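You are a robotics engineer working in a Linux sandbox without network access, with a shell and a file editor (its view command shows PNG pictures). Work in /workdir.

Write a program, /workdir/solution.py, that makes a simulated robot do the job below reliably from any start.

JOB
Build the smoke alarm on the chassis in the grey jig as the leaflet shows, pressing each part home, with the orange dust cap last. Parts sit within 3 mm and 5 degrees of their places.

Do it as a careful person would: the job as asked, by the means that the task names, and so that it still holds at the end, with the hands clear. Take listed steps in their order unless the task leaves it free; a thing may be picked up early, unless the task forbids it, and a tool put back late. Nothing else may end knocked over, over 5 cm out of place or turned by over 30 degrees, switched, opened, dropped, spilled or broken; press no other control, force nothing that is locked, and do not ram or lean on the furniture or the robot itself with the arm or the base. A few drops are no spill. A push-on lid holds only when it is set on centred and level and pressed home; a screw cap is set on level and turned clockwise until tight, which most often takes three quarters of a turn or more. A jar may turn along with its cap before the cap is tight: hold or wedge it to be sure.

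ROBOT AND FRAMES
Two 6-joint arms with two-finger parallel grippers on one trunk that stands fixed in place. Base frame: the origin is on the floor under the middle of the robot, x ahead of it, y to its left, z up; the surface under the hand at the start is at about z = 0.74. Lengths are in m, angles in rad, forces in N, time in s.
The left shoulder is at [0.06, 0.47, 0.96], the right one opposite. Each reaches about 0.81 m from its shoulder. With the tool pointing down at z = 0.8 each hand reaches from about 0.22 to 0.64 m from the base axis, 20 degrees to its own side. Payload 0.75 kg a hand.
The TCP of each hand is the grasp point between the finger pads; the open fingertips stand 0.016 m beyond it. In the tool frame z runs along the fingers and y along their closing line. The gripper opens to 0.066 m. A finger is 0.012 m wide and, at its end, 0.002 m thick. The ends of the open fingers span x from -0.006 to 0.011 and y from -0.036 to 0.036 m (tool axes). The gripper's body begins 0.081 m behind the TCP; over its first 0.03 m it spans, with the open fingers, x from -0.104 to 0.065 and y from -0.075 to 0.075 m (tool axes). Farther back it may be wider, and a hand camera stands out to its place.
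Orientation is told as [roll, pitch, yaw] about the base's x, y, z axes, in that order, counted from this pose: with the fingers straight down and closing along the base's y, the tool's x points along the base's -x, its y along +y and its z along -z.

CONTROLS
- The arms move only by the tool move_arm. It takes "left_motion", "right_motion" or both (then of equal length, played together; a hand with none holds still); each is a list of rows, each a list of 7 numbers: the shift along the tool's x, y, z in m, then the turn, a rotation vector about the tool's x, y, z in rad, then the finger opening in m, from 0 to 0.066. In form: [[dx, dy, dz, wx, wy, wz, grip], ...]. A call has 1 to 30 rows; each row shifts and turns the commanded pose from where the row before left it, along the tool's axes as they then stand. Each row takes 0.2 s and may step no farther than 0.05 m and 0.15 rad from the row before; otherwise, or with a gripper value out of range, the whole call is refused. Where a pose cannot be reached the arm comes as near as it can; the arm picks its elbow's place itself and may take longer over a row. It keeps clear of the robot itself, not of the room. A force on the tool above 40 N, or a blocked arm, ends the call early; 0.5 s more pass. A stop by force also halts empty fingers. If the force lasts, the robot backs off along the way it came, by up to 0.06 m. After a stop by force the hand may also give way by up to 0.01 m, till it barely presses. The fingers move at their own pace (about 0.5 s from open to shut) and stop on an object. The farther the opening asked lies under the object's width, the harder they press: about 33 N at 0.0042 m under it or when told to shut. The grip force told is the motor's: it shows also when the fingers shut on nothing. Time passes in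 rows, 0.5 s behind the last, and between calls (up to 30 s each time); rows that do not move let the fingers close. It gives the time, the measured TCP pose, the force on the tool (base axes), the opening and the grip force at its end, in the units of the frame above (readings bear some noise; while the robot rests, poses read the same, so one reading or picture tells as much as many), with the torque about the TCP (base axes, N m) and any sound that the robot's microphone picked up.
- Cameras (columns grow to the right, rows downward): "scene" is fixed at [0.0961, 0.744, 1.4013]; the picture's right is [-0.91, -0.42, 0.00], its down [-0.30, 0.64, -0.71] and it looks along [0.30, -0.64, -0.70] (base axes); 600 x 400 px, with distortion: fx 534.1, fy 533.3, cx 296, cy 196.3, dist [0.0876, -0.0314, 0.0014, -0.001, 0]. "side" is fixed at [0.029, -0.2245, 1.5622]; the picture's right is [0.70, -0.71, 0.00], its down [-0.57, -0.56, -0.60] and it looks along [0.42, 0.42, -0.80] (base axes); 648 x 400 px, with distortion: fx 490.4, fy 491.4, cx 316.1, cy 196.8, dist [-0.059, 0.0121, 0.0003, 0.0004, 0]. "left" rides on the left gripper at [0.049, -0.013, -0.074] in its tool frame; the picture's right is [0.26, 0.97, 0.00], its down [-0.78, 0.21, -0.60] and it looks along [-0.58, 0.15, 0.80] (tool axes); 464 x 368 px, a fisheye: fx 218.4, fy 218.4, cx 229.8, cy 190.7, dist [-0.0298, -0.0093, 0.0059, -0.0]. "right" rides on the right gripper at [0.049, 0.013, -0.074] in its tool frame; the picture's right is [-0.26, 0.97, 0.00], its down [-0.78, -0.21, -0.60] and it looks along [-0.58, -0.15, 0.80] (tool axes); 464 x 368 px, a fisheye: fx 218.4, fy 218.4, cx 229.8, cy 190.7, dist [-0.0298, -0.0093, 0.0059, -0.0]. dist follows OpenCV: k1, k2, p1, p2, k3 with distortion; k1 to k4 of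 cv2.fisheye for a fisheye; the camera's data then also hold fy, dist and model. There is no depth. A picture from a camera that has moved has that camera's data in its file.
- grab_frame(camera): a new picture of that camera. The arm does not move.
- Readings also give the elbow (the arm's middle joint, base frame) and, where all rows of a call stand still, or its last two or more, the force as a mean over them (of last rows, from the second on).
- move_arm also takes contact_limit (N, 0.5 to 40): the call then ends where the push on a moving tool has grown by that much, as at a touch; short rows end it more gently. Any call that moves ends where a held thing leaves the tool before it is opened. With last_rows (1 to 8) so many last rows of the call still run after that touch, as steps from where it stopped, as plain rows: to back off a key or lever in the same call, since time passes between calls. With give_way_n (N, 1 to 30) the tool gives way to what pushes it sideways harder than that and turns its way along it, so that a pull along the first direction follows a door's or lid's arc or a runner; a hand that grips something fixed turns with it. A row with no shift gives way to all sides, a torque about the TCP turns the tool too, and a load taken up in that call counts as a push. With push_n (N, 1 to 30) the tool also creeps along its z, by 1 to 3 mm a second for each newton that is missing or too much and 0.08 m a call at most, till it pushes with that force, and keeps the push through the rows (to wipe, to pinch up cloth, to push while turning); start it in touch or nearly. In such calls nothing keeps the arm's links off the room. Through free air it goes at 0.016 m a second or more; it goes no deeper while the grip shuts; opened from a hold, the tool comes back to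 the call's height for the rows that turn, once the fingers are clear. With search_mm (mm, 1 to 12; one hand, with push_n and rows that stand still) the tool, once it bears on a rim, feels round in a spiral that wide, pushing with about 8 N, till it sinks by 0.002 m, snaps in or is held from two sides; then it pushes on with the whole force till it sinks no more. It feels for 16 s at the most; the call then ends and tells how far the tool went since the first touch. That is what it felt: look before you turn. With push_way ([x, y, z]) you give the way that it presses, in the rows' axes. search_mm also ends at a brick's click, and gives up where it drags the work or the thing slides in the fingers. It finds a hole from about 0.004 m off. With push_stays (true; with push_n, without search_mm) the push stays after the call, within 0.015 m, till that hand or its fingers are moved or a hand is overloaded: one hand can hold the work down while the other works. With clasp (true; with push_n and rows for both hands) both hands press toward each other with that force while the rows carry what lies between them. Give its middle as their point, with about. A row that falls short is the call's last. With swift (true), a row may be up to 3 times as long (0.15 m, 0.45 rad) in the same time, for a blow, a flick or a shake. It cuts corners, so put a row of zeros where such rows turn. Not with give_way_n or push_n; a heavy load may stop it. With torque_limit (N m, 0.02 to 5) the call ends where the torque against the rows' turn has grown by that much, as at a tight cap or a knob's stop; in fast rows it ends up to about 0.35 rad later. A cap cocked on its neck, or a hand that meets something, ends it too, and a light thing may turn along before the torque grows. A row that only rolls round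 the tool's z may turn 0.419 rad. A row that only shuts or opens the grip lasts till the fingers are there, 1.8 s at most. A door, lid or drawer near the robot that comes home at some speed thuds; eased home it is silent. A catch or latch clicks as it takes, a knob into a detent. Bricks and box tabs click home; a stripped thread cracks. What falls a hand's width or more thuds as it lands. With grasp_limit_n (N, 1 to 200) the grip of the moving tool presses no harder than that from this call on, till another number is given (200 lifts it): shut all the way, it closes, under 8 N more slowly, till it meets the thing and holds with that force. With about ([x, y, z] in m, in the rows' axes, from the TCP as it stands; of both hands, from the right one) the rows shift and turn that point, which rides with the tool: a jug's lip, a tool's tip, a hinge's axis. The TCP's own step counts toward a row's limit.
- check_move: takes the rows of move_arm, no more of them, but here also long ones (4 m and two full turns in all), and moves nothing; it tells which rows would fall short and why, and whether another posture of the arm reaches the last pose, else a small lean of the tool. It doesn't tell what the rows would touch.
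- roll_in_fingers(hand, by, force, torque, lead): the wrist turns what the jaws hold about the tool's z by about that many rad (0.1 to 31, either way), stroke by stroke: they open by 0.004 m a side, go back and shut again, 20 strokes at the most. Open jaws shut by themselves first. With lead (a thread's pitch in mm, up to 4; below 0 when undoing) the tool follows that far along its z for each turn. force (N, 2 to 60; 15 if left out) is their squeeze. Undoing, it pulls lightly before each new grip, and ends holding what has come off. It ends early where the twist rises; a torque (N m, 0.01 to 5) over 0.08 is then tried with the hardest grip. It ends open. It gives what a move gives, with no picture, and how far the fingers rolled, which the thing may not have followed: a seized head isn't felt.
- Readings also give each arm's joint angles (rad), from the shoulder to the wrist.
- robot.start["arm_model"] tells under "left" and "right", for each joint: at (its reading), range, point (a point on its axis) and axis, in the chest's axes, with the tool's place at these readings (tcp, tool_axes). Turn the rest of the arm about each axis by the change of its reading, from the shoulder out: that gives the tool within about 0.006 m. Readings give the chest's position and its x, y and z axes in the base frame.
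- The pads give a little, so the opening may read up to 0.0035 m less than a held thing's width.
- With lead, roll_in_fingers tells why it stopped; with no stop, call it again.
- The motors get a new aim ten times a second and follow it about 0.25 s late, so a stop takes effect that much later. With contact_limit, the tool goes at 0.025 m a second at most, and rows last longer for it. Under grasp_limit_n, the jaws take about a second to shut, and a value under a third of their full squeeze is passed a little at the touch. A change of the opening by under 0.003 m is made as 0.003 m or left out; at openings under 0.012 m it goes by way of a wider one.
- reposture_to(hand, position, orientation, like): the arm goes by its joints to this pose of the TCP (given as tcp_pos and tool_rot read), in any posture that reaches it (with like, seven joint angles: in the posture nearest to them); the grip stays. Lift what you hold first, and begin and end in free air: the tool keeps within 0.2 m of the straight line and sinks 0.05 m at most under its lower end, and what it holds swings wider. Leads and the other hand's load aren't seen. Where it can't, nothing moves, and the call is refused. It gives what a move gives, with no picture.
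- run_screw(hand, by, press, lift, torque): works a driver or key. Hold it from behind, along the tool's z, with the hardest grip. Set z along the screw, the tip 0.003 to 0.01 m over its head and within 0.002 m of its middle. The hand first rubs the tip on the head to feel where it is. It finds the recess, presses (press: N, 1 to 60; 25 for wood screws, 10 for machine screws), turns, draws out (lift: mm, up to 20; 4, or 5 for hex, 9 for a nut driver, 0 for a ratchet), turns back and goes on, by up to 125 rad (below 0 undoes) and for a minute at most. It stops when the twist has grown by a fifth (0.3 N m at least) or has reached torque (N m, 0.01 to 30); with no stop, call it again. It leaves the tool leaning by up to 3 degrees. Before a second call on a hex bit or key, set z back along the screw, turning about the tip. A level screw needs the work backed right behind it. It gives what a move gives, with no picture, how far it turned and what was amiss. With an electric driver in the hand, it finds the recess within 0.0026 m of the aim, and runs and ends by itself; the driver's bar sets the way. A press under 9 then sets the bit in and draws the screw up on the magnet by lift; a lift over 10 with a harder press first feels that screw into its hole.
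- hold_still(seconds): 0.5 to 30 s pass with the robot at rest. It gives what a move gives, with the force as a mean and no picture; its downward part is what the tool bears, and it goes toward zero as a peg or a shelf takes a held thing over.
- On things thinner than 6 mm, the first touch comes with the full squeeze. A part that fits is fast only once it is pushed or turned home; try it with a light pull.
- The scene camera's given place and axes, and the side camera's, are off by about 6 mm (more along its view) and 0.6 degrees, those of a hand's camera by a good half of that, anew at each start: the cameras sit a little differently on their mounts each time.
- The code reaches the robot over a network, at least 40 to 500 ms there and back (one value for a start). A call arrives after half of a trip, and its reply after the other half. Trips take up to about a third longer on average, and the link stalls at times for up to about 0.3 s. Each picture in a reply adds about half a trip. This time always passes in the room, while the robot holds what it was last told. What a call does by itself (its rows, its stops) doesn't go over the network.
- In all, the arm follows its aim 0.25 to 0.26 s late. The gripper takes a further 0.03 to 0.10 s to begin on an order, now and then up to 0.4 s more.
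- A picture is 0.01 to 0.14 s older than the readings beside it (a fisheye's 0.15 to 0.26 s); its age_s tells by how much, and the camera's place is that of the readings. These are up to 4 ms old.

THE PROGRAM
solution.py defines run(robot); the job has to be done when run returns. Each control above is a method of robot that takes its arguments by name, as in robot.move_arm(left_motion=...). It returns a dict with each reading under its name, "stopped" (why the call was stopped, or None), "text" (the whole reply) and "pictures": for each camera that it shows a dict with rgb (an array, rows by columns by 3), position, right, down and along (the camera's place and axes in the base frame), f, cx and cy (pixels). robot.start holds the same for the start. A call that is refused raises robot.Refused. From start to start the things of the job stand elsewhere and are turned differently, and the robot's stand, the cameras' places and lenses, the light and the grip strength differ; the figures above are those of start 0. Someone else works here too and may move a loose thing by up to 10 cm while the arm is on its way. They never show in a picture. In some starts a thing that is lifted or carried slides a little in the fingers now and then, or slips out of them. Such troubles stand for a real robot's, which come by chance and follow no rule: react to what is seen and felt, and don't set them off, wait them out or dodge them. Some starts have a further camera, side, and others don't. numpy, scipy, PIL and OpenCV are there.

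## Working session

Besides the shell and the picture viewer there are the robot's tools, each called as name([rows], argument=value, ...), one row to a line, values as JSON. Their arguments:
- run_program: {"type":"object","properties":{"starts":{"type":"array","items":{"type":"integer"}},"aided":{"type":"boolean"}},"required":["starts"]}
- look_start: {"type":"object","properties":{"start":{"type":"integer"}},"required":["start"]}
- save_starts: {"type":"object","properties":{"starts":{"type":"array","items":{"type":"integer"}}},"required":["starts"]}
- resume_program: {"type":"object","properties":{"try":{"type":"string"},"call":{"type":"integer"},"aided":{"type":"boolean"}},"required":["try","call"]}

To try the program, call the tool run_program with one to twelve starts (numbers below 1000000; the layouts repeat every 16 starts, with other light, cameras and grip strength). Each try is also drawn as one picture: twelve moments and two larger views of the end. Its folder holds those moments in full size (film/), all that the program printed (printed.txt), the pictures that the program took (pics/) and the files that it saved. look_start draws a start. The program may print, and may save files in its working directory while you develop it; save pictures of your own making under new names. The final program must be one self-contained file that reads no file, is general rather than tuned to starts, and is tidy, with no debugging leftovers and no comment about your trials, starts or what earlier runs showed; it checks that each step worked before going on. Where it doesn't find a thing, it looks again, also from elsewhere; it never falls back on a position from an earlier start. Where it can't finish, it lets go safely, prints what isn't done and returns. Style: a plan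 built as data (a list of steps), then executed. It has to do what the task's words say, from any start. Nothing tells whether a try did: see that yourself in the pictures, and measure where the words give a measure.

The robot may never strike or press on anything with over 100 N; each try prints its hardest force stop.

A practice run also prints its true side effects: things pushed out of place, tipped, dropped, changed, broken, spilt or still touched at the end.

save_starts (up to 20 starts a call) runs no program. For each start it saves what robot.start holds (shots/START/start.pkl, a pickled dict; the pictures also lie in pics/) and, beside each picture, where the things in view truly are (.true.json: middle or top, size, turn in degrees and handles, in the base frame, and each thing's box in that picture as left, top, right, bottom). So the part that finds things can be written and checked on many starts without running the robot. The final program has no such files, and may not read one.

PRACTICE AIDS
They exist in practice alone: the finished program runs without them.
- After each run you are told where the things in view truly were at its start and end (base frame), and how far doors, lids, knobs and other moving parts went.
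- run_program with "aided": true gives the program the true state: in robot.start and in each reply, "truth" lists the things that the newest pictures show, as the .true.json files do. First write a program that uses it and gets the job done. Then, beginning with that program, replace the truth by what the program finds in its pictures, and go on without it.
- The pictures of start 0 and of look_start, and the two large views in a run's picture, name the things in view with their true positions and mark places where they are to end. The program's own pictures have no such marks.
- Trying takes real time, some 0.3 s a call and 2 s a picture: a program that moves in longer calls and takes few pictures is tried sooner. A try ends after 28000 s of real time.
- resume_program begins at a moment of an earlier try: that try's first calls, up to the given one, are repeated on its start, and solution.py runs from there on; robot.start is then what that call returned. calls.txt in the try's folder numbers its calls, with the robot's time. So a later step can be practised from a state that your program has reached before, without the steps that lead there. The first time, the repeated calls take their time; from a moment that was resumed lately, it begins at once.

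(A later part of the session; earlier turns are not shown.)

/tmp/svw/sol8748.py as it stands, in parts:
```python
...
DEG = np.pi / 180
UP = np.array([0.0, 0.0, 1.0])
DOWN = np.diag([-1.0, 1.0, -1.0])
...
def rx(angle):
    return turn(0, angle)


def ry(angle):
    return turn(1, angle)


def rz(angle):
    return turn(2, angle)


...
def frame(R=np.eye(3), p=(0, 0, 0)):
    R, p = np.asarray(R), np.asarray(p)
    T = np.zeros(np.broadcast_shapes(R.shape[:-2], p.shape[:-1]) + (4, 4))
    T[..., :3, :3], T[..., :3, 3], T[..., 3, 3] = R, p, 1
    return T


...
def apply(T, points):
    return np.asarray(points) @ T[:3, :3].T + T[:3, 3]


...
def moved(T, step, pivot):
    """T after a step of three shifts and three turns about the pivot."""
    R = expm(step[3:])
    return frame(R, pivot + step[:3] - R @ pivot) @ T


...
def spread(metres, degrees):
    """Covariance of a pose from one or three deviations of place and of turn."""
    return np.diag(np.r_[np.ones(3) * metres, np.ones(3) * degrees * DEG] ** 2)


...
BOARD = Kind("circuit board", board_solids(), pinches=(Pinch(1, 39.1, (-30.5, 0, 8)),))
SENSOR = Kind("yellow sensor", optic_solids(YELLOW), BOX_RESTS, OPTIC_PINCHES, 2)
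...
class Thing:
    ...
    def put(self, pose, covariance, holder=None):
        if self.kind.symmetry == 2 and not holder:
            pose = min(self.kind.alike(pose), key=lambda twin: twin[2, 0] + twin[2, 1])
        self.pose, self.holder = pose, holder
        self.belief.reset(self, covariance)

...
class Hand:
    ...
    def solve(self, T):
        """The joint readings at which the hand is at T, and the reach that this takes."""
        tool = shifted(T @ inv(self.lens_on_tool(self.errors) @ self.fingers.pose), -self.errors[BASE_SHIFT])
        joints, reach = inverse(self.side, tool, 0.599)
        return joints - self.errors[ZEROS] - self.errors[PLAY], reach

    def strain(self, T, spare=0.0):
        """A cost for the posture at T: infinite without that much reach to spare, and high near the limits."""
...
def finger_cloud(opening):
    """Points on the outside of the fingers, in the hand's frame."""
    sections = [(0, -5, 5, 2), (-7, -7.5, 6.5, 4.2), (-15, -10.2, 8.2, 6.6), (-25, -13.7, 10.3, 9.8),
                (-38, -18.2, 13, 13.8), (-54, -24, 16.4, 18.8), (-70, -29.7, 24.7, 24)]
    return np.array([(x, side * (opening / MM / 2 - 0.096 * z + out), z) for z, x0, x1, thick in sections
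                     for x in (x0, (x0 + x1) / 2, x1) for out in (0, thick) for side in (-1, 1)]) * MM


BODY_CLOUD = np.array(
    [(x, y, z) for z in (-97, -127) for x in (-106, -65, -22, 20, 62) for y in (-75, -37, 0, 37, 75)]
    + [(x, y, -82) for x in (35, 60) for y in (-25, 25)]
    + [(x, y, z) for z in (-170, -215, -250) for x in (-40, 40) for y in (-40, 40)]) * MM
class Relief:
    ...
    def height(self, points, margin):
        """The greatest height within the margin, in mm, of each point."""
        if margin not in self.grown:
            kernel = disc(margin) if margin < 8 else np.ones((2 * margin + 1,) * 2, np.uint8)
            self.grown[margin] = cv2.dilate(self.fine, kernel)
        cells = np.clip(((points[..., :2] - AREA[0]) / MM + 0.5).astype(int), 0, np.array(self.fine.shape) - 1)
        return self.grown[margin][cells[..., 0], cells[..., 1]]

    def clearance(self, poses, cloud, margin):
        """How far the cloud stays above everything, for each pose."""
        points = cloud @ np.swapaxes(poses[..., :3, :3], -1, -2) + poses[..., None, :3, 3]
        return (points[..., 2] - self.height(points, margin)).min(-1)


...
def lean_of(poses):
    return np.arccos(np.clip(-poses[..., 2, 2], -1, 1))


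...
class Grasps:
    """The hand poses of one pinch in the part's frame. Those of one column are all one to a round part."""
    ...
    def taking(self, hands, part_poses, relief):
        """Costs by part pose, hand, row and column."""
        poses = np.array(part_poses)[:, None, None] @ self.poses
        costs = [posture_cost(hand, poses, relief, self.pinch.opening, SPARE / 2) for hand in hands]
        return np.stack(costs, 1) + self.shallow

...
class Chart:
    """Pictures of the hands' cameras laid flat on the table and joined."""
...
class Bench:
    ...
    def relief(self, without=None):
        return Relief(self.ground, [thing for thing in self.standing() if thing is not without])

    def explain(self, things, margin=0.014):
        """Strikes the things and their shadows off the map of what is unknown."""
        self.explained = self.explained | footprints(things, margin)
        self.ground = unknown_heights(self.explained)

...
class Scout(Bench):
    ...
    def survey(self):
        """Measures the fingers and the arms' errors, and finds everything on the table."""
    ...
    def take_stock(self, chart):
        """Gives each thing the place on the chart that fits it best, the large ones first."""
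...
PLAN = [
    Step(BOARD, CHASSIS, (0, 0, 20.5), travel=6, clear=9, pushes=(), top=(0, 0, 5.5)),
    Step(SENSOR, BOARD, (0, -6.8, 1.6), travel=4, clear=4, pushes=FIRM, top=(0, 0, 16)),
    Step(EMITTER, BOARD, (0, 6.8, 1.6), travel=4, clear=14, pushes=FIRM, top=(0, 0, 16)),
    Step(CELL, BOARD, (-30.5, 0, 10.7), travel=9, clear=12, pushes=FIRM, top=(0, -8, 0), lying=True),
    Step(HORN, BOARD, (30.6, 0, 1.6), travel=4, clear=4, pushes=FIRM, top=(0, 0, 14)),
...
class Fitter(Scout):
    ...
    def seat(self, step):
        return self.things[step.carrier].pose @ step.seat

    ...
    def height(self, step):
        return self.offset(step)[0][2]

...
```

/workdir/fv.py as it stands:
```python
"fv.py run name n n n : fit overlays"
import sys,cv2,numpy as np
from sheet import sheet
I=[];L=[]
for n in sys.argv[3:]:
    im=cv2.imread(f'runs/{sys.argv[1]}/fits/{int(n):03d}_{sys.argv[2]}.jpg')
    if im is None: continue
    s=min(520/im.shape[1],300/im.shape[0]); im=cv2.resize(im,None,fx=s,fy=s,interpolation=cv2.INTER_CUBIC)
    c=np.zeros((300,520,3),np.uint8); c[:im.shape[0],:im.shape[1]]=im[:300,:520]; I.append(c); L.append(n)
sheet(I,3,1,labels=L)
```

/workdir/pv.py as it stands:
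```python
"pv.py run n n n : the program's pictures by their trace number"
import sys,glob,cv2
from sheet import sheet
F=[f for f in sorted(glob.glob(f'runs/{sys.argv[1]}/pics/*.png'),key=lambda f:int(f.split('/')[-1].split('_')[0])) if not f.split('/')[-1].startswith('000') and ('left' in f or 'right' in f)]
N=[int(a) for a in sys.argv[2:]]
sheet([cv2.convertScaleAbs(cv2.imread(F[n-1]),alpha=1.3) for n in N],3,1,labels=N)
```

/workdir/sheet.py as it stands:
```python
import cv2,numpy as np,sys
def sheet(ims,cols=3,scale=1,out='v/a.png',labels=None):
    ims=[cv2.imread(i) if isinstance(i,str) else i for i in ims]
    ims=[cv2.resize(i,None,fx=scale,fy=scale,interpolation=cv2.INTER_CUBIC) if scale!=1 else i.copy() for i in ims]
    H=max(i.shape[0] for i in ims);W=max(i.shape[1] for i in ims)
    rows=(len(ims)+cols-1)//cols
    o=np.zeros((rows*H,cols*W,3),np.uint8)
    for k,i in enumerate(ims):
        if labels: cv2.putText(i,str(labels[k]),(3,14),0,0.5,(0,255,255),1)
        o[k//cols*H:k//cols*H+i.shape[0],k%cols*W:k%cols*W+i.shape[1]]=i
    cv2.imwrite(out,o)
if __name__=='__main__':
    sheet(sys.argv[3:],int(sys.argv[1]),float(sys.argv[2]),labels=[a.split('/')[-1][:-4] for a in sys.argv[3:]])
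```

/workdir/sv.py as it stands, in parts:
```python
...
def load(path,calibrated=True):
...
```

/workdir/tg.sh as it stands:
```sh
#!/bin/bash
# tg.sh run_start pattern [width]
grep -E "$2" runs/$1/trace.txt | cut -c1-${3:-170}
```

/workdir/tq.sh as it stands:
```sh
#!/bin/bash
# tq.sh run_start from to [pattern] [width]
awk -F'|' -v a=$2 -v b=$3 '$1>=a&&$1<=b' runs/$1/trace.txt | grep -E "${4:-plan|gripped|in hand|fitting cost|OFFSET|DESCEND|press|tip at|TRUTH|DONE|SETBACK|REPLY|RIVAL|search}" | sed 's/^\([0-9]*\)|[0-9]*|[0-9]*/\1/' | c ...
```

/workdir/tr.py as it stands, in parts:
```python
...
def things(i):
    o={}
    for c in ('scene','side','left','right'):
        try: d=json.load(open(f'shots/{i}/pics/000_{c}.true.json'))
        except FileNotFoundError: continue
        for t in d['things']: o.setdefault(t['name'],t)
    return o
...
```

```bash
cd /workdir; awk 'NR%12==1' mem.log | cut -c1-90; for s in 32 34 38 33; do echo == $s; ./tg.sh 026_start$s 'SETBACK|plan |fitting cost|TRUTH|REPLY' 150 | awk '/plan (yellow|blue|smoke)/{on=1} on' | sed 's/^\([0-9]*\)|[0-9]*|[0-9]*/\1/' | uniq -f1 | tail -12; done
```

```text
05:36:58 Mem: 3984 360 3355 13 512 3623 1.09 1.37 0.87 1/130 8777
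05:42:59 Mem: 3984 1928 1729 13 571 2056 9.45 4.48 2.15 12/168 8944
05:48:59 Mem: 3984 1902 1810 13 517 2082 1.37 3.11 2.46 1/166 9017
05:55:00 Mem: 3984 1740 1954 13 536 2244 0.83 1.51 1.92 7/165 9102
06:01:00 Mem: 3984 1452 2267 13 513 2531 1.35 1.04 1.54 3/155 9194
06:07:00 Mem: 3984 1459 2294 13 483 2525 0.64 0.82 1.27 3/155 9271
06:13:01 Mem: 3984 1460 2359 13 419 2523 0.60 0.60 1.01 3/153 9343
06:19:01 Mem: 3984 1477 2333 13 431 2507 0.76 0.69 0.91 3/156 9418
06:25:01 Mem: 3984 1428 2388 13 427 2556 0.49 0.52 0.75 2/154 9491
06:31:02 Mem: 3984 1335 2480 13 429 2649 0.36 0.40 0.61 1/150 9574
06:37:02 Mem: 3984 1191 2687 13 367 2793 0.28 0.37 0.54 1/149 9659
06:43:02 Mem: 3984 1035 2883 13 327 2949 0.11 0.24 0.43 2/144 9742
06:49:03 Mem: 3984 711 3216 13 318 3273 0.06 0.17 0.33 2/138 9828
06:55:03 Mem: 3984 515 3467 13 250 3468 0.04 0.09 0.24 2/131 9910
07:01:03 Mem: 3984 494 3506 13 215 3490 0.06 0.08 0.18 1/130 9993
07:07:04 Mem: 3984 493 3514 13 201 3491 0.08 0.11 0.16 2/129 10065
== 32
== 34
69 SETBACK the yellow sensor cannot go in as it is held 
69 fitting cost inf lean 89.75
69 SETBACK the yellow sensor cannot go in as it is held 
69 fitting cost inf lean 89.75
69 SETBACK the yellow sensor cannot go in as it is held 
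69 fitting cost inf lean 89.75
69 SETBACK the yellow sensor cannot go in as it is held 
69 fitting cost inf lean 89.75
69 SETBACK the yellow sensor cannot go in as it is held 
69 fitting cost inf lean 89.75
69 SETBACK the yellow sensor cannot go in as it is held 
69 REPLY heard: thud
== 38
112 SETBACK the blue emitter cannot go in as it is held 
112 fitting cost inf lean 124.61
112 SETBACK the blue emitter cannot go in as it is held 
112 fitting cost inf lean 124.61
112 SETBACK the blue emitter cannot go in as it is held 
112 fitting cost inf lean 124.61
112 SETBACK the blue emitter cannot go in as it is held 
112 fitting cost inf lean 124.61
112 SETBACK the blue emitter cannot go in as it is held 
112 fitting cost inf lean 124.61
112 SETBACK the blue emitter cannot go in as it is held 
112 REPLY heard: thud
== 33
252 fitting cost 0.21 lean 2.87
261 fitting cost 0.17 lean 2.2
269 fitting cost 0.33 lean 3.21
279 fitting cost 0.23 lean 2.29
290 fitting cost 0.32 lean 2.86
299 fitting cost 0.3 lean 2.67
309 fitting cost 0.27 lean 2.5
318 fitting cost 0.26 lean 2.61
328 fitting cost 0.32 lean 3.06
335 fitting cost 0.32 lean 3.05
345 fitting cost 0.44 lean 7.07
352 fitting cost 0.5 lean 7.06
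```

```bash
cd /workdir && ./tq.sh 026_start32 54 66 'SETBACK|plan |TRUTH|ENDS|REPLY' 150 | head -12; echo; ./tq.sh 026_start34 56 69 'SETBACK|plan |fitting cost|TRUTH|ENDS|REPLY|gripped|in hand|mv|truth' 150 | head -32; echo;  ./tq.sh 026_start38 104 112 'SETBACK|plan |fitting cost|TRUTH|ENDS|REPLY|gripped|in hand|mv|truth' 150 | head -24
```

```text
54 REPLY heard: snap
54 TRUTH circuit board [520 141 27] -90 0 est-truth [-0.2 -0.2 0.8] z axis [-0.01 0.01 1]
56 ENDS yellow sensor True [43.09 59.6] 2
56 TRUTH yellow sensor [617 16 4] -122 90 est-truth [-1.1 -0.7 0.1] z axis [-0.85 0.53 0]
56 SETBACK no hand can take the yellow sensor 
58 ENDS yellow sensor True [45.04 62.37] 2
58 TRUTH yellow sensor [617 16 4] -122 90 est-truth [-1 -0.9 0.1] z axis [-0.85 0.53 -0]
58 SETBACK no hand can take the yellow sensor 
60 ENDS yellow sensor True [43.82 61.18] 2
60 TRUTH yellow sensor [617 16 4] -122 90 est-truth [-1.2 -0.8 0.1] z axis [-0.85 0.53 -0]
60 SETBACK no hand can take the yellow sensor 
62 ENDS yellow sensor True [45.26 61.65] 2

56     mv r 3 [469.4 -7.2 36.1] err [0.6 0.9 0.1] [0.2 -0.1 -0.1] F [-7.7 -9.6 1.1]
57 REPLY heard: snap
57     mv r 4 [469.7 -8 56.3] err [0.3 -0 -0.8] [-0.1 -0.1 0.1] F [0.1 0.9 -3.3]
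57 TRUTH circuit board [469 -10 27] -90 0 est-truth [0.1 -0.3 0.8] z axis [0 0 1]
57     mv r 19 [331.3 -399.8 220.4] err [1.3 0.2 0.5] [0.6 -0.6 0.1] F [4.6 1.4 0.4]
57     mv l 25 [552.8 80.4 48.3] err [-2.6 1.3 -2.8] [-0.1 0.4 0] F [-5.8 6.3 2.2]
58     mv l 30 [581.7 66.7 45.5] err [1.3 -0.1 -1.8] [0.2 -0.1 -0.1] F [-0.7 1.6 2.2]
59 ENDS yellow sensor True [67.35 85.26] 2
59 TRUTH yellow sensor [601 69 4] -77 90 est-truth [-2.3 -2.5 0.1] z axis [-0.98 -0.2 0]
59 plan yellow sensor left cost 35.68 9.8 via [389 93 744.1]
59     mv l 10 [592.2 68.5 30.9] err [-1.3 1.9 -2.2] [0.6 0.5 0.1] F [-8.2 7.8 1.9]
60     mv l 3 [596.3 64.6 20.5] err [2.4 -1.8 4.3] [-0.3 -0.4 0.1] F [-8.8 7.7 3.1]
62 gripped 0 hand in part [1.89 1.88 11.24] [1.56 -1.17 2.67] lean 29.38
62 SETBACK the fingers missed the yellow sensor 
62     mv l 9 [592.8 67.8 70.1] err [0.3 0.3 0.1] [-0.1 0 -0] F [0.2 1.1 -3.6]
62     mv l 18 [568.6 92.3 53.1] err [0.4 -2 2] [-0.3 -0.4 -0.5] F [6.6 -4.3 -2.2]
63     mv l 46 [590 72.4 36.3] err [0.4 -0.3 2] [-0.4 0.1 0.4] F [1.2 -0.7 2.2]
64 ENDS yellow sensor True [59.36 84.63] 2
64 TRUTH yellow sensor [628 66 4] 145 90 est-truth [-1.5 -2.5 0.1] z axis [0.58 0.81 0]
64 plan yellow sensor left cost 40.27 8.26 via [389 93 744.1]
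64     mv l 28 [623.4 63.2 33.4] err [-0.1 -0.2 0.2] [0.3 -0.2 -0.1] F [1.4 -0.5 2.5]
65     mv l 3 [623.2 64.3 14.7] err [-0.4 0.9 -1.5] [-0.4 0.3 0.3] F [-6.9 3.5 1.9]
67 gripped 14.9 hand in part [-0.42 0.05 8.01] [0.33 -0.25 0.85] lean 37.35
68     mv l 4 [622.8 64.2 29.5] err [-0.7 0.7 -4.3] [0.2 0.3 -0.2] F [8.4 -7.3 -4.4]
69 in hand [-1.74 -0.2 -0.44] [-0.01 1 -0] 14.9
69   truth yellow sensor [628 66 30] 154 90 est-truth [-1.6 -2.4 0.2] z axis [0.41 0.91 -0.01]
69 SETBACK there is no place for the yellow sensor 
69     mv l 6 [625.8 63.3 74.2] err [2.8 -0.7 4.3] [-0.2 -0.5 0.1] F [10.2 -8.8 -3.4]
69 fitting cost inf lean 89.75
69 SETBACK the yellow sensor cannot go in as it is held 
69     mv l 2 [626 63.9 84.4] err [-0.1 0.8 -0.6] [0.2 0.3 0.1] F [-0.8 0.6 -4.1]
69 fitting cost inf lean 89.75

104   truth yellow sensor [464 91 31] -91 1 est-truth [-0.5 0.7 0.2] z axis [-0.02 0.05 1]
104 REPLY heard: snap
105   truth yellow sensor [463 91 30] -91 2 est-truth [0.3 -0.5 -0] z axis [-0.03 0.04 1]
105     mv l 4 [465.3 95.2 52.6] err [-2.8 4.2 -5.8] [1.1 0.6 -0.1] F [0.1 0.1 -3.4]
105 TRUTH yellow sensor [463 90 30] -91 0 est-truth [0.1 -0.1 0.7] z axis [0.01 0.01 1]
105     mv l 20 [532.2 30.5 42.5] err [-4.2 4.3 -8.4] [1.2 0.6 -1] F [-3.8 2.2 1.5]
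106     mv l 19 [544 -3.5 47.4] err [2.1 0.6 0.9] [-0.4 -0.1 0.8] F [0.5 0.2 2.6]
107 ENDS blue emitter True [28.71 47.13] 2
107 TRUTH blue emitter [550 -8 4] 28 90 est-truth [-0.2 0 0.1] z axis [0.47 -0.88 -0]
107 plan blue emitter left cost 32.14 5.38 via [341 249 744.1]
107     mv l 16 [557.1 -9.6 33.1] err [-0.6 -0.1 -0.1] [0.4 0.3 -0.2] F [-7.5 6.9 1.7]
108     mv l 3 [558.4 -11.6 19.2] err [0.4 -2 3] [-0.4 -0.1 0.1] F [-4 3 2.8]
110 gripped 11 hand in part [-0.39 -0.37 10.68] [-0.31 0.65 0.43] lean 37.61
111     mv l 4 [556.7 -10.3 32.9] err [-1.6 -0.1 -1.7] [0.1 0.1 -0.5] F [8.5 -6.9 -4.3]
112 in hand [-2.64 -0.09 -2.38] [-0.82 -0 0.58] 11
112   truth blue emitter [549 -9 35] 41 80 est-truth [0.1 -0.3 0.7] z axis [0.63 -0.77 0.04]
112 SETBACK there is no place for the blue emitter 
112     mv l 6 [557.7 -9 70] err [0.9 1.2 0] [0.1 -0.3 0.2] F [4.1 -4.3 -2.9]
112 fitting cost inf lean 124.61
112 SETBACK the blue emitter cannot go in as it is held 
112     mv l 2 [560.1 -9.2 82.3] err [2.2 -0.1 1.8] [-0.2 -0.7 0] F [7.8 -6.5 -2.8]
112 fitting cost inf lean 124.61
112 SETBACK the blue emitter cannot go in as it is held 
112     mv l 2 [560.4 -9.4 93.6] err [0.3 -0.2 0] [-0.3 -0.2 0.1] F [4.5 -4.3 -3.8]
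```

```bash
cd /workdir && cat > t52.py <<'E'
from sv import *
job,views,ex,D=load('026_start32'); job.base.put(D['base'],spread(.0003,.1)); job.take_stock(Chart(views))
pickle.dump((job.ground,job.open_table,job.explained,{k.name:t.pose for k,t in job.things.items()}),open('/tmp/svw/s32.pkl','wb'))
part=job.things[SENSOR]; print(part.middle, [h.errors[:6]/DEG for h in job.hands])
off=D['base'][:3,3]-[.52,.14,0]; off[2]=0; print(off)
R=rz(-122*DEG)@rx(np.pi/2); P=frame(R,np.array([.617,.016,.744])+off-R@SENSOR.middle); part.put(P,spread(.001,1)); print(P[:3,2])
job.explain([part],.024); rel=job.relief(part)
for pinch in SENSOR.pinches:
    g=Grasps(SENSOR,pinch)
    for tw in range(-48,49,12):
        Q=moved(P,np.r_[0,0,0,tw*DEG*UP],part.middle); c=g.taking(job.hands,[Q],rel)[0]
        poses=(Q@g.poses)[0]; ok=(lean_of(poses)<58*DEG)&np.isfinite(job.hands[0].strain(poses,0.005))
        print(pinch.axis,tw,c.min((1,2)).round(1),'lean',(lean_of(poses[c[0,0].argmin()])/DEG).round(),'strain-ok leans',sorted(set((lean_of(poses[ok])/DEG).round())))
E
python t52.py
```

```text
[0.62398891 0.01535185 0.74410053] [array([ 1.00652556, -0.8929934 ,  0.50482301, -2.11050333, -0.32595553,
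        2.08430307]), array([ 0.00289464,  0.07391765, -0.45068466,  0.36455088, -0.57990003,
        0.70595087])]
[0.00126234 0.00213622 0.        ]
[-8.48048096e-01  5.29919264e-01  6.12323400e-17]
0 -48 [inf inf] lean 90.0 strain-ok leans []
0 -36 [inf inf] lean 90.0 strain-ok leans []
0 -24 [inf inf] lean 90.0 strain-ok leans [np.float64(45.0), np.float64(52.0)]
0 -12 [inf inf] lean 90.0 strain-ok leans [np.float64(45.0)]
0 0 [inf inf] lean 90.0 strain-ok leans [np.float64(45.0)]
0 12 [inf inf] lean 90.0 strain-ok leans [np.float64(45.0), np.float64(52.0)]
0 24 [inf inf] lean 90.0 strain-ok leans []
0 36 [inf inf] lean 90.0 strain-ok leans []
0 48 [inf inf] lean 90.0 strain-ok leans []
1 -48 [inf inf] lean 90.0 strain-ok leans []
1 -36 [inf inf] lean 90.0 strain-ok leans []
1 -24 [inf inf] lean 90.0 strain-ok leans []
1 -12 [inf inf] lean 90.0 strain-ok leans []
1 0 [inf inf] lean 90.0 strain-ok leans []
1 12 [inf inf] lean 90.0 strain-ok leans []
1 24 [inf inf] lean 90.0 strain-ok leans []
1 36 [inf inf] lean 90.0 strain-ok leans []
1 48 [inf inf] lean 90.0 strain-ok leans []
2 -48 [inf inf] lean 0.0 strain-ok leans []
2 -36 [inf inf] lean 0.0 strain-ok leans []
2 -24 [inf inf] lean 0.0 strain-ok leans []
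2 -12 [inf inf] lean 0.0 strain-ok leans []
2 0 [inf inf] lean 0.0 strain-ok leans []
2 12 [inf inf] lean 0.0 strain-ok leans []
2 24 [inf inf] lean 0.0 strain-ok leans []
2 36 [inf inf] lean 0.0 strain-ok leans []
2 48 [inf inf] lean 0.0 strain-ok leans []
```

```bash
cd /workdir && python - <<'E'
import pickle
D=pickle.load(open('runs/026_start32/survey.pkl','rb')); m=D['start']['arm_model']['left']
print([ (j.get('range')) for j in m['joints']] if 'joints' in m else m)
E
./tq.sh 026_start34 59 62 'fit|creep|mv|REPLY|gripped' 140; python pv.py 026_start34 60 61 62 63 66 67
```

```text
{'at': [0.26477, 0.27384, 0.00017, 1.43379, 0.00052, 1.45805, 0.26285], 'range': [[-3.05433, 3.05433], [-1.81514, 1.22173], [0.0, 0.0], [0.03491, 3.10669], [-3.05433, 3.05433], [-1.8326, 2.19911], [-3.05433, 3.05433]], 'point': [[0.06, 0.47, -0.048], [0.06, 0.47, 0.0], [0.06, 0.47, 0.0], [0.1936, 0.4338, 0.2727], [0.3848, 0.3819, 0.2455], [0.4805, 0.356, 0.2318], [0.478, 0.3566, 0.1271]], 'axis': [[0.0, 0.0, -1.0], [0.2617, 0.9651, 0.0], [0.0, 0.0, 0.0], [0.2617, 0.9651, 0.0], [-0.9561, 0.2593, 0.1363], [0.2617, 0.9652, -0.0006], [0.0232, -0.0057, 0.9997]], 'slides': [False, False, False, False, False, False, False], 'tcp': [0.4759, 0.3571, 0.0322], 'tool_axes': [[-0.9997, 0.001, 0.0224], [0.0011, 1.0, 0.0057], [-0.0224, 0.0057, -0.9997]]}
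59   fit 59 yellow sensor  px 12.56 e 0.95 c 0.93 d [1 -0.3 0.3] [-4 -3.4 0.9]
59   fit 58 yellow sensor  px 4.04 e 0.96 c 0.98 d [-0 0 -1.1] [1.9 1.9 0.1]
59   fit 59 yellow sensor  px 4.16 e 0.95 c 0.93 d [0.6 0.1 -0.5] [0.2 -0.8 0.7]
59     mv l 10 [592.2 68.5 30.9] err [-1.3 1.9 -2.2] [0.6 0.5 0.1] F [-8.2 7.8 1.9]
60   fit 60 yellow sensor  px 4.64 e 0.96 c 0.92 d [2 -0.3 -1] [-0 1.3 0.4]
60     mv l 3 [596.3 64.6 20.5] err [2.4 -1.8 4.3] [-0.3 -0.4 0.1] F [-8.8 7.7 3.1]
61   fit 61 yellow sensor  px 3.69 e 0.97 c 0.94 d [1.5 0.2 -1.1] [-0.3 1.3 0.7]
61     creep 0 [1.9 -1.8 10.6] 0.17 lag [0 0 0] [-8.8 7.7 3.1]
61     creep 1 [3.2 -2.9 9.1] 0.29 lag [-2.2 1.7 -1.7] [4.3 -4 0.3]
61     creep 2 [0.5 -0.1 7.4] -0.38 lag [-1.1 0.5 -1] [-8.1 7.3 2.2]
61     creep 3 [0.1 -0.1 5.7] -0.26 lag [-0.7 0.4 -1.1] [-6.8 5.9 2]
61     creep 4 [0.4 -0.4 5.8] -0.2 lag [-1 0.7 -2.6] [-6 4.9 1.7]
61     creep 5 [-0.1 0.2 2.4] -0.32 lag [-0.6 0.2 -0.7] [-10 8.1 2.5]
61     creep 6 [0 0.4 1] -0.31 lag [-0.7 -0 -0.3] [-8.6 7.3 2.6]
61     creep 7 [0.1 0.5 0.5] -0.31 lag [-0.8 -0.1 -0.8] [-9.2 9.2 1.8]
61     creep 8 [0 0.4 -1.1] -0.31 lag [-0.7 -0 0] [-9.6 8.5 1.7]
62   fit 62 yellow sensor  px 3.56 e 0.96 c 0.95 d [1.5 0.2 -1] [0 1.4 0.2]
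62     creep 0 [-0.4 0.4 4] -0.24 lag [0 0 0] [-9.6 8.5 1.7]
62     creep 1 [0 0.3 3.8] -0.31 lag [-0.2 -0 -0.6] [-8.6 7.9 2.2]
62     creep 2 [1.9 -0.7 3] -0.07 lag [-2 0.9 -0.8] [2.7 -2.4 0.8]
62     creep 3 [2 -0.5 2.5] -0.1 lag [-3 0.9 -0.8] [3.3 -3.6 -0.2]
62     creep 4 [0.8 0.8 0.3] -0.26 lag [-2.7 -0.1 0.9] [-0.9 0 -0.4]
62     creep 5 [-0.5 1.1 -2.6] -0.08 lag [-1.8 -0.7 3.6] [8.1 -7.5 0.7]
62 gripped 0 hand in part [1.89 1.88 11.24] [1.56 -1.17 2.67] lean 29.38
62     mv l 9 [592.8 67.8 70.1] err [0.3 0.3 0.1] [-0.1 0 -0] F [0.2 1.1 -3.6]
62     mv l 18 [568.6 92.3 53.1] err [0.4 -2 2] [-0.3 -0.4 -0.5] F [6.6 -4.3 -2.2]
```

View /workdir/v/a.png

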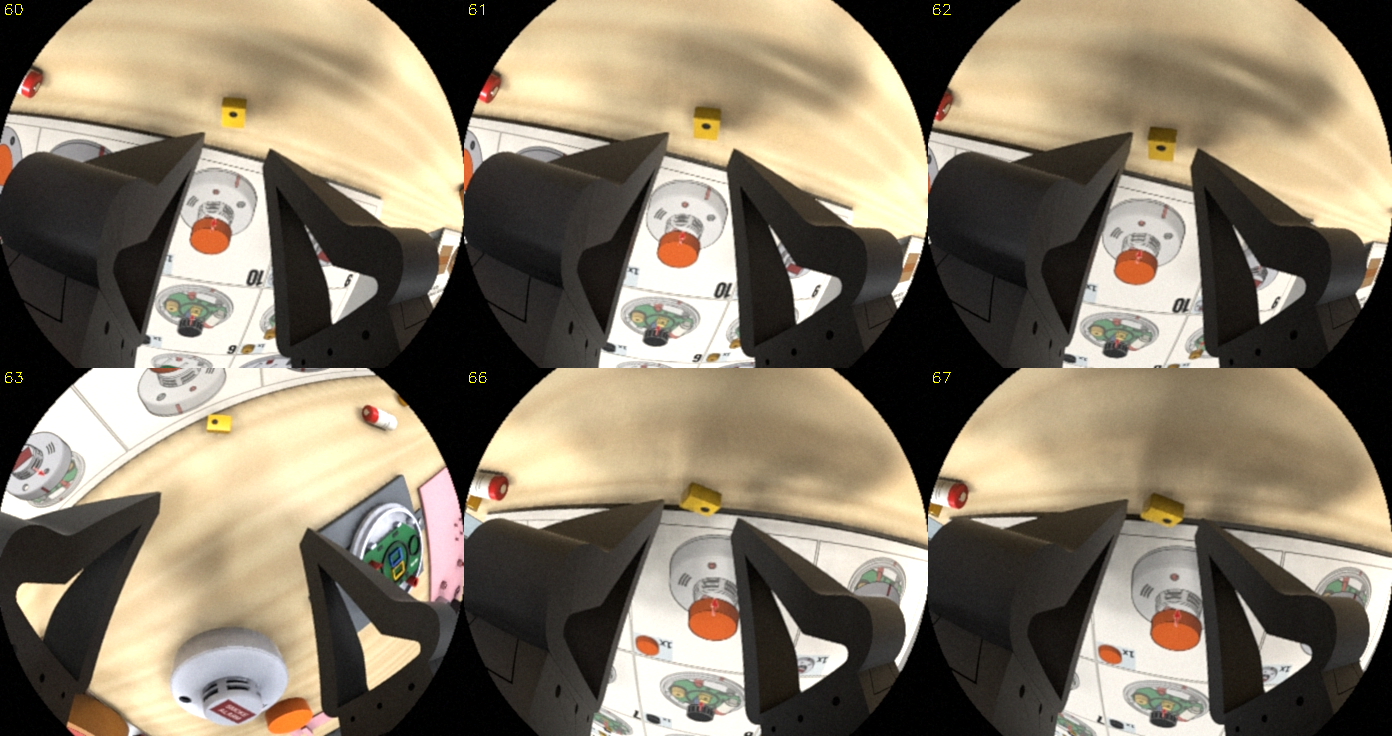

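```bash
cd /workdir && cat > t52.py <<'E'
from sv import *
job,views,ex,D=load('026_start32'); job.ground,job.open_table,job.explained,Ps=pickle.load(open('/tmp/svw/s32.pkl','rb'))
for k,t in job.things.items():
    if Ps[k.name] is not None: t.put(Ps[k.name],spread(.001,1))
job.things[BOARD].put(job.seat(PLAN[0]),spread(.001,1))
part=job.things[SENSOR]
R=rz(-122*DEG)@rx(np.pi/2); P=frame(R,np.array([.618,.018,.744])-R@SENSOR.middle); part.put(P,spread(.001,1))
job.explain([part],.024); rel=job.relief(part); h=job.hands[0]
for tw in (-12,0,12):
  for spin in (0,180):
    for lean in (38,41,45,49):
        Q=moved(P,np.r_[0,0,0,tw*DEG*UP],part.middle); az=np.arctan2(-Q[1,2],-Q[0,2])
        Rr=rz(az)@ry(-lean*DEG)@rz(spin*DEG)@DOWN; T=frame(Rr,apply(Q,(0,-.0008,.010)))
        q,r=h.solve(T); pts=apply(T,BODY_CLOUD); cl=pts[:,2]-rel.height(pts,22)
        print(tw,spin,lean,'q',q.round(2),'%.3f'%r,'strain %.1f'%h.strain(T,.005),'body',[round(rel.clearance(T,BODY_CLOUD,m)*1e3) for m in (22,12,5)],(BODY_CLOUD[cl.argmin()]*1e3).round(),'fing %.1f'%(rel.clearance(T,finger_cloud(.028),1)*1e3))
E
python t52.py; ./tq.sh 026_start33 194 300 'plan|gripped|in hand|DEPTH|DESCEND|SETBACK|REPLY|TRUTH|SLID' 150 | head -50
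```

```text
-12 0 38 q [-0.68  1.22  0.67 -0.07  0.6   0.14] 0.589 strain inf body [4, 7, 18] [ 60.  25. -82.] fing 0.1
-12 0 41 q [-0.68  1.18  0.77 -0.11  0.49  0.18] 0.581 strain 4.6 body [-1, 2, 2] [ 60.  25. -82.] fing -0.1
-12 0 45 q [-0.68  1.14  0.88 -0.19  0.35  0.26] 0.570 strain 1.7 body [-8, -5, -5] [ 60.  25. -82.] fing -0.3
-12 0 49 q [-0.67  1.12  0.97 -0.35  0.22  0.42] 0.561 strain 1.7 body [-15, -12, -12] [ 60.  25. -82.] fing -0.6
-12 180 38 q [-0.68  1.19  0.74 -0.09  0.55 -2.99] 0.583 strain inf body [-21, -12, -12] [-106.  -37.  -97.] fing 0.1
-12 180 41 q [-0.68  1.16  0.83 -0.13  0.44 -2.95] 0.575 strain 3.1 body [-28, -19, -19] [-106.  -37.  -97.] fing -0.1
-12 180 45 q [-0.67  1.13  0.92 -0.22  0.31 -2.85] 0.566 strain 1.7 body [-38, -29, -29] [-106.  -37.  -97.] fing -0.3
-12 180 49 q [-0.67  1.12  1.   -0.43  0.19 -2.64] 0.557 strain 2.2 body [-48, -39, -39] [-106.  -37.  -97.] fing -0.6
0 0 38 q [-0.73  1.22  0.66  0.2   0.61 -0.29] 0.589 strain inf body [4, 7, 15] [ 60.  25. -82.] fing 0.1
0 0 41 q [-0.73  1.18  0.77  0.25  0.5  -0.34] 0.581 strain 5.1 body [-1, -1, 2] [ 60.  25. -82.] fing -0.1
0 0 45 q [-0.73  1.15  0.87  0.36  0.36 -0.44] 0.571 strain 1.9 body [-8, -8, -5] [ 60.  25. -82.] fing -0.3
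0 0 49 q [-0.73  1.13  0.96  0.56  0.24 -0.65] 0.562 strain 1.6 body [-15, -15, -12] [ 60.  25. -82.] fing -0.6
0 180 38 q [-0.73  1.19  0.73  0.22  0.56  2.83] 0.584 strain inf body [-21, -21, -14] [-106.  -75.  -97.] fing 0.1
0 180 41 q [-0.73  1.16  0.82  0.28  0.45  2.78] 0.576 strain 3.4 body [-28, -28, -22] [-106.  -75.  -97.] fing -0.1
0 180 45 q [-0.73  1.14  0.92  0.4   0.32  2.65] 0.567 strain 1.7 body [-38, -38, -32] [-106.  -75.  -97.] fing -0.3
0 180 49 q [-0.74  1.12  0.99  0.66  0.21  2.39] 0.558 strain 2.0 body [-48, -48, -42] [-106.  -75.  -97.] fing -0.6
12 0 38 q [-0.77  1.28  0.54  0.41  0.74 -0.64] 0.597 strain inf body [7, 15, 18] [ 60.  25. -82.] fing 0.1
12 0 41 q [-0.78  1.23  0.66  0.5   0.63 -0.73] 0.590 strain inf body [2, 10, 12] [ 60.  25. -82.] fing -0.1
12 0 45 q [-0.79  1.19  0.78  0.66  0.52 -0.9 ] 0.580 strain inf body [-5, 2, 4] [ 60.  25. -82.] fing -0.3
12 0 49 q [-0.79  1.17  0.87  0.87  0.43 -1.11] 0.572 strain 3.6 body [-12, -6, -4] [ 60.  25. -82.] fing -0.6
12 180 38 q [-0.78  1.25  0.62  0.44  0.69  2.46] 0.592 strain inf body [-15, -12, -12] [-106.  -75.  -97.] fing 0.1
12 180 41 q [-0.78  1.21  0.72  0.54  0.59  2.36] 0.585 strain inf body [-22, -19, -19] [-106.  -75.  -97.] fing -0.1
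12 180 45 q [-0.79  1.18  0.82  0.71  0.49  2.19] 0.576 strain 4.8 body [-32, -29, -29] [-106.  -75.  -97.] fing -0.3
12 180 49 q [-0.8   1.16  0.9   0.95  0.41  1.95] 0.568 strain 3.1 body [-42, -39, -39] [-106.  -75.  -97.] fing -0.6
194 DEPTH [0.33 0.37 -0.11] True
194 TRUTH horn [470 59 29] -95 0 est-truth [0.6 0.5 0.2] z axis [0 0.01 1]
196 TRUTH smoke chamber [472 -13 19] -103 0 est-truth [-1.5 -0 2.2] z axis [-0.03 -0.12 -0.99]
196 plan smoke chamber right cost 26.48 2.68 via [305 93 757]
199 gripped 32.2 hand in part [-2.34 0.04 17.13] [-0.57 -0.32 -0.38] lean 47.68
201 in hand [-0.3 0.12 -2.34] [-0.73 0.01 0.69] 32.2
202 SLID? 1.36 0.96
204 TRUTH smoke chamber [309 98 17] 0 90 est-truth [0.2 -0.5 0] z axis [-0.01 1 0]
204 plan smoke chamber left cost 14.99 2.76 via [269 129 752.85]
207 gripped 32.5 hand in part [-2 1.98 14.53] [-0.8 -0.06 0.64] lean 38.5
209 in hand [1.29 0 -2.72] [-0.8 0 -0.6] 32.5
210 SLID? 0.46 0.9
212 TRUTH smoke chamber [276 129 13] -69 180 est-truth [-0 0.8 -0.1] z axis [-0 0 1]
212 plan smoke chamber left cost 0.03 0.02 via False
215 gripped 32.8 hand in part [-0.01 0.54 13.6] [-0.47 -0.27 -0.1] lean 0.55
217 in hand [-0.13 -0.28 -2.13] [0.05 -0 -1] 32.8
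218 SLID? 10.68 0.77
219 in hand [1.32 -0.32 -4.57] [0.12 -0.08 -0.99] 32.8
221 DESCEND [0 0 0]
227 in hand [4.69 -0.34 -12.09] [0.33 -0.22 -0.92] 32.8
227 SETBACK the smoke chamber cannot go in as it is held 
228 SLID? 4.58 0.76
229 in hand [5.3 -0.19 -12.71] [0.32 -0.3 -0.9] 32.8
231 TRUTH smoke chamber [373 64 13] -19 180 est-truth [0.4 1.8 -0.1] z axis [-0 -0 1]
231 plan smoke chamber left cost 0.01 0 via False
234 gripped 33.1 hand in part [-0.84 0.48 13.08] [0.83 -0.51 0.43] lean 0.46
236 in hand [-0.95 -0.19 -2.8] [0.03 -0 -1] 33.1
237 SLID? 0.69 0.95
238 DESCEND [0 0 0]
245 SLID? 1.25 0.94
246 DESCEND [0.74 -0.94 0]
252 in hand [-0.7 -0.26 -2.62] [0.05 -0.01 -1] 33.1
253 SLID? 10.74 0.82
254 in hand [-0.62 -0.28 -3.09] [0.04 -0.01 -1] 33.1
256 DESCEND [0.14 1.19 0]
262 SLID? 1.09 0.94
263 DESCEND [0.79 0.61 0]
269 in hand [-0.51 -0.35 -2.96] [0.05 -0.02 -1] 33.1
270 SLID? 6.83 0.89
271 in hand [-0.49 -0.35 -3.43] [0.04 -0.01 -1] 33.1
273 DESCEND [-0.99 0.13 0]
280 SLID? 11.52 0.73
281 in hand [-0.44 -0.39 -3.36] [0.04 -0.02 -1] 33.1
283 DESCEND [-0.58 -2.12 0]
290 in hand [-0.39 -0.39 -3.5] [0.05 -0.02 -1] 33.1
291 SLID? 7.52 0.66
292 in hand [-0.42 -0.39 -3.5] [0.04 -0.02 -1] 33.1
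294 DESCEND [0.31 2.18 0]
300 SLID? 8.75 0.84
```

```bash
cd /workdir && ./tq.sh 026_start33 195 212 'recognise|fit ' 170 | grep -E "^(195|196|211|212)"; ./tq.sh 026_start41 195 340 'plan|TRUTH|SETBACK|DEPTH|DONE' 130 | head -24; ./tq.sh 026_start40 296 520 'plan|TRUTH|SETBACK|DEPTH|DONE' 130 | head -30;  python fv.py 026_start33 chamber 196 212 231 197 213 232
```

```text
195   recognise smoke chamber [[0.85 0.59] [0.87 0.71] [0.74 0.56]]
195   recognise insect screen [[0.8 0.54] [0.66 0.44] [0.65 0.44]]
196   fit 196 smoke chamber  px 6.56 e 0.96 c 1 d [-0.7 -0.3 -5.7] [13.3 -4.5 -0.4]
211   recognise smoke chamber [[0.95 0.91] [0.92 0.82] [0.72 0.61]]
211   fit 211 smoke chamber  px 5.83 e 0.95 c 0.99 d [0.8 -0.3 1.4] [6.2 -2.2 -0.1]
212   fit 212 smoke chamber  px 7.02 e 0.92 c 0.99 d [-0.5 1.1 0.1] [-15.8 -4.3 -4.3]
208 DEPTH [-0.07 0.34 1.02] False
209 DEPTH [0.71 1.38 0.22] False
210 DEPTH [-0.2 0.34 -1.83] True
210 DONE horn True
210 TRUTH horn [499 -92 37] 61 6 est-truth [9.8 -3.5 -7.6] z axis [-0.01 0.01 1]
217 TRUTH smoke chamber [277 -69 13] 175 0 est-truth [-10.5 -3.1 -0.2] z axis [0 -0 1]
217 plan smoke chamber right cost 0.78 0.29 via False
335 DEPTH [0.57 0.27 1.32] True
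335 DONE smoke chamber True
335 TRUTH smoke chamber [520 -60 35] -174 0 est-truth [-0.4 0.2 0.3] z axis [0 0.01 1]
337 TRUTH insect screen [358 -296 12] 130 9 est-truth [-0.9 0.3 1.5] z axis [-0.07 -0.09 0.99]
337 plan insect screen right cost 2.33 0.46 via False
299 DEPTH [0.58 0.46 0.32] True
299 DONE horn True
299 TRUTH horn [521 -90 29] 54 0 est-truth [-0.9 -0.5 0.1] z axis [0 0 1]
306 TRUTH smoke chamber [501 57 13] 178 0 est-truth [-0.5 -0.1 -0.1] z axis [-0 0 1]
306 plan smoke chamber left cost 9.25 0.25 via [293 -87 752.85]
314 TRUTH smoke chamber [289 -90 13] 156 0 est-truth [0.4 -1.3 -0.1] z axis [0 -0 1]
314 plan smoke chamber right cost 1.74 0.25 via False
```

View /workdir/v/a.png

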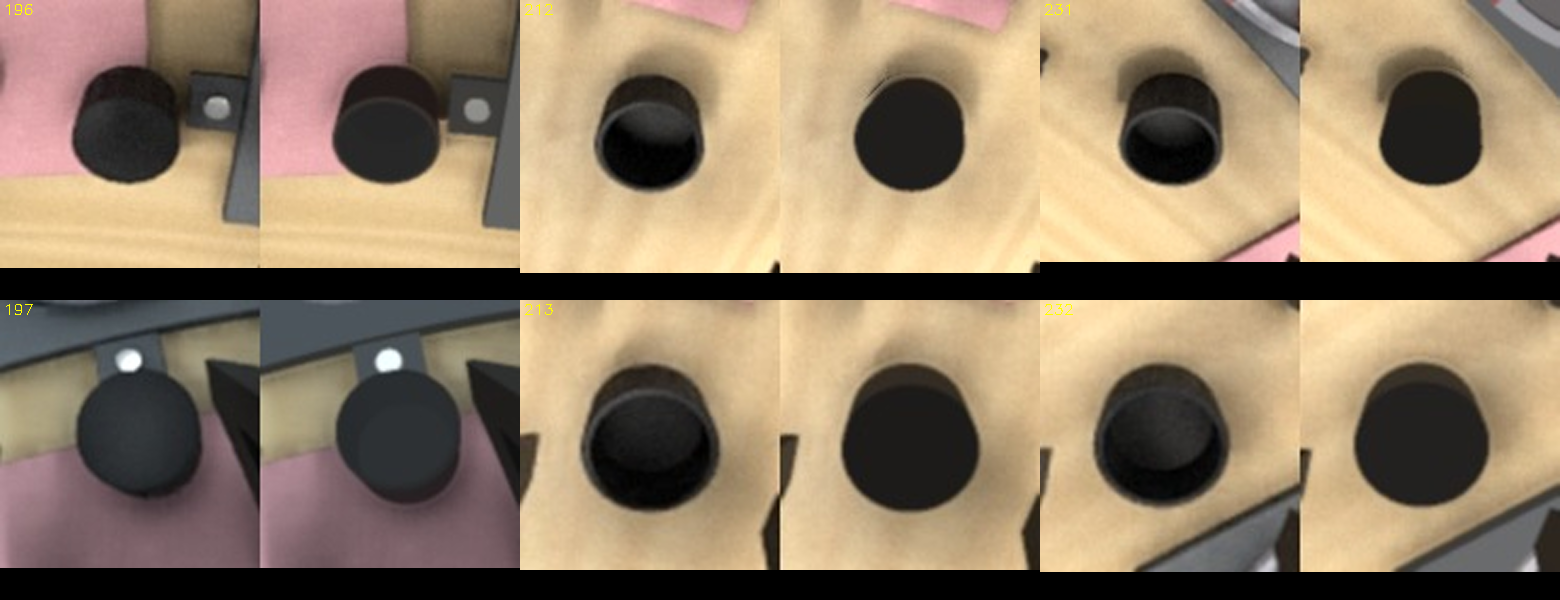

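```bash
cd /workdir && ./tq.sh 026_start41 200 216 'OFFSET|TRUTH|truth|SETBACK|DEPTH|DONE|press|seek|REPLY|fitting|mv|fit [0-9]+ chassis' 170 | head -60
```

```text
200   fit 200 chassis  px 1.66 e 0.83 c 0.94 d [0.3 0.1 -0.4] [-0.2 0.3 -0]
200 OFFSET [0.08 -0.61 3] 0.4 False
200   truth horn [519 -92 33] 18 1 est-truth [-0.1 0.8 -0.7] z axis [-0.01 0.02 1]
201   fit 201 chassis  px 1.61 e 0.84 c 0.94 d [0.1 0.3 -0.5] [-0.1 0.3 -0]
201 OFFSET [0.31 -0.59 2.92] 0.46 False
201   truth horn [520 -92 33] 18 1 est-truth [-0.9 0.9 -0.8] z axis [-0.01 0.02 1]
202   fit 202 chassis  px 1.62 e 0.83 c 0.94 d [0.3 0.1 -0.4] [-0.2 0.3 -0]
202 OFFSET [0.55 -0.42 2.8] 0.49 False
202   truth horn [520 -92 33] 18 1 est-truth [0.4 2 -0.9] z axis [-0.01 0.02 1]
203   fit 203 chassis  px 1.73 e 0.84 c 0.94 d [-0.3 0.3 -0.6] [-0.3 0.1 -0]
203 OFFSET [0.66 1.51 0.5] 0.4 False
203   truth horn [520 -90 30] 18 1 est-truth [-0.5 0.9 -0.2] z axis [-0.01 0.01 1]
204   fit 204 chassis  px 1.75 e 0.82 c 0.94 d [-0.1 -0 -0.1] [0.1 -0.1 0]
204 OFFSET [-0.03 0.85 0.79] 0.24 False
204   truth horn [519 -90 30] 18 1 est-truth [-0.2 0.3 0.1] z axis [-0.01 0.01 1]
205   fit 205 chassis  px 1.63 e 0.83 c 0.94 d [0.1 -0.1 0] [0.2 -0.1 0.1]
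205 OFFSET [0.02 0.84 0.68] 0.29 False
205   truth horn [519 -90 30] 18 1 est-truth [-0.1 0.3 0] z axis [-0 0.02 1]
206   fit 206 chassis  px 1.64 e 0.84 c 0.94 d [0.1 0.1 -0.2] [0.1 -0 0.1]
206 OFFSET [0.36 1.18 0.52] 0.24 False
206   truth horn [519 -90 30] 18 1 est-truth [0.2 0.7 -0.1] z axis [-0.01 0.01 1]
207   fit 207 chassis  px 1.63 e 0.84 c 0.94 d [0.1 -0.2 -0.4] [0 -0 0]
207 OFFSET [0.4 1.18 0.54] 0.23 False
207   truth horn [519 -90 30] 18 1 est-truth [0.2 0.7 -0.1] z axis [-0.01 0.01 1]
207 press 12 [-0.8 -1.5 13.3]
208   fit 208 chassis  px 1.68 e 0.83 c 0.94 d [-0.4 -0.2 0] [0.4 -0.3 0.3]
208 DEPTH [-0.07 0.34 1.02] False
208   truth horn [519 -91 30] 18 1 est-truth [-0.3 0.9 0.4] z axis [-0.01 0.02 1]
208 REPLY the right tool went since the first touch: [-0.0019, 0.0003, -0.0006]
208 seek 18 [7.2 -1.4 10] False
209   fit 209 chassis  px 2.43 e 0.84 c 0.94 d [-0.8 0.6 0] [-0.2 -0.2 0.2]
209 DEPTH [0.71 1.38 0.22] False
209   truth horn [519 -90 30] 18 2 est-truth [-0.8 1.8 -0.4] z axis [-0.05 0.01 1]
209 REPLY heard: snap
209 press 26 [15.2 3.9 24]
210   fit 210 chassis  px 1.83 e 0.82 c 0.94 d [0.2 0.1 0.4] [0.1 -0.6 -0.1]
210 DEPTH [-0.2 0.34 -1.83] True
210   truth horn [519 -90 30] 17 3 est-truth [-1.7 -0.2 -2.5] z axis [-0.04 0.01 1]
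210 REPLY heard: pop
210     mv r 4 [493.4 -76.5 47.6] err [-17 12.1 -6.9] [0.1 1.3 0.9] F [2.2 2.2 -3.2]
210 DONE horn True
210 TRUTH horn [499 -92 37] 61 6 est-truth [9.8 -3.5 -7.6] z axis [-0.01 0.01 1]
210     mv r 9 [281.2 -96.7 77.4] err [-18.3 12.9 1.3] [0.4 1.3 1.3] F [3.5 4.1 -2.6]
211     mv r 3 [298.4 -108.1 76.2] err [-0.8 1.9 -0.4] [0.2 0 -0] F [3.7 7.4 -1]
212     mv r 5 [268.6 -92.5 153] err [-1.5 -2.7 0.1] [-0.3 -0.1 -0] F [-0.3 0 -3.6]
213     mv r 5 [345.9 -51.7 156.8] err [0.3 0.4 -3.2] [-0.2 0.1 -0.1] F [-4.3 -6.2 -1.2]
214     mv r 5 [360.4 -140.1 157.1] err [0.3 1.9 4.2] [0.5 0 0.2] F [2.4 2.5 -1.3]
215     mv r 7 [291.9 -40.7 68.6] err [2.3 0.9 -3.2] [-0.2 -0.2 -0.1] F [-2.6 -4.9 0.5]
216     mv r 18 [276.9 -71 69.2] err [0.4 -0.4 0.3] [0 -0.1 -0.2] F [3.8 6 -1.6]
```

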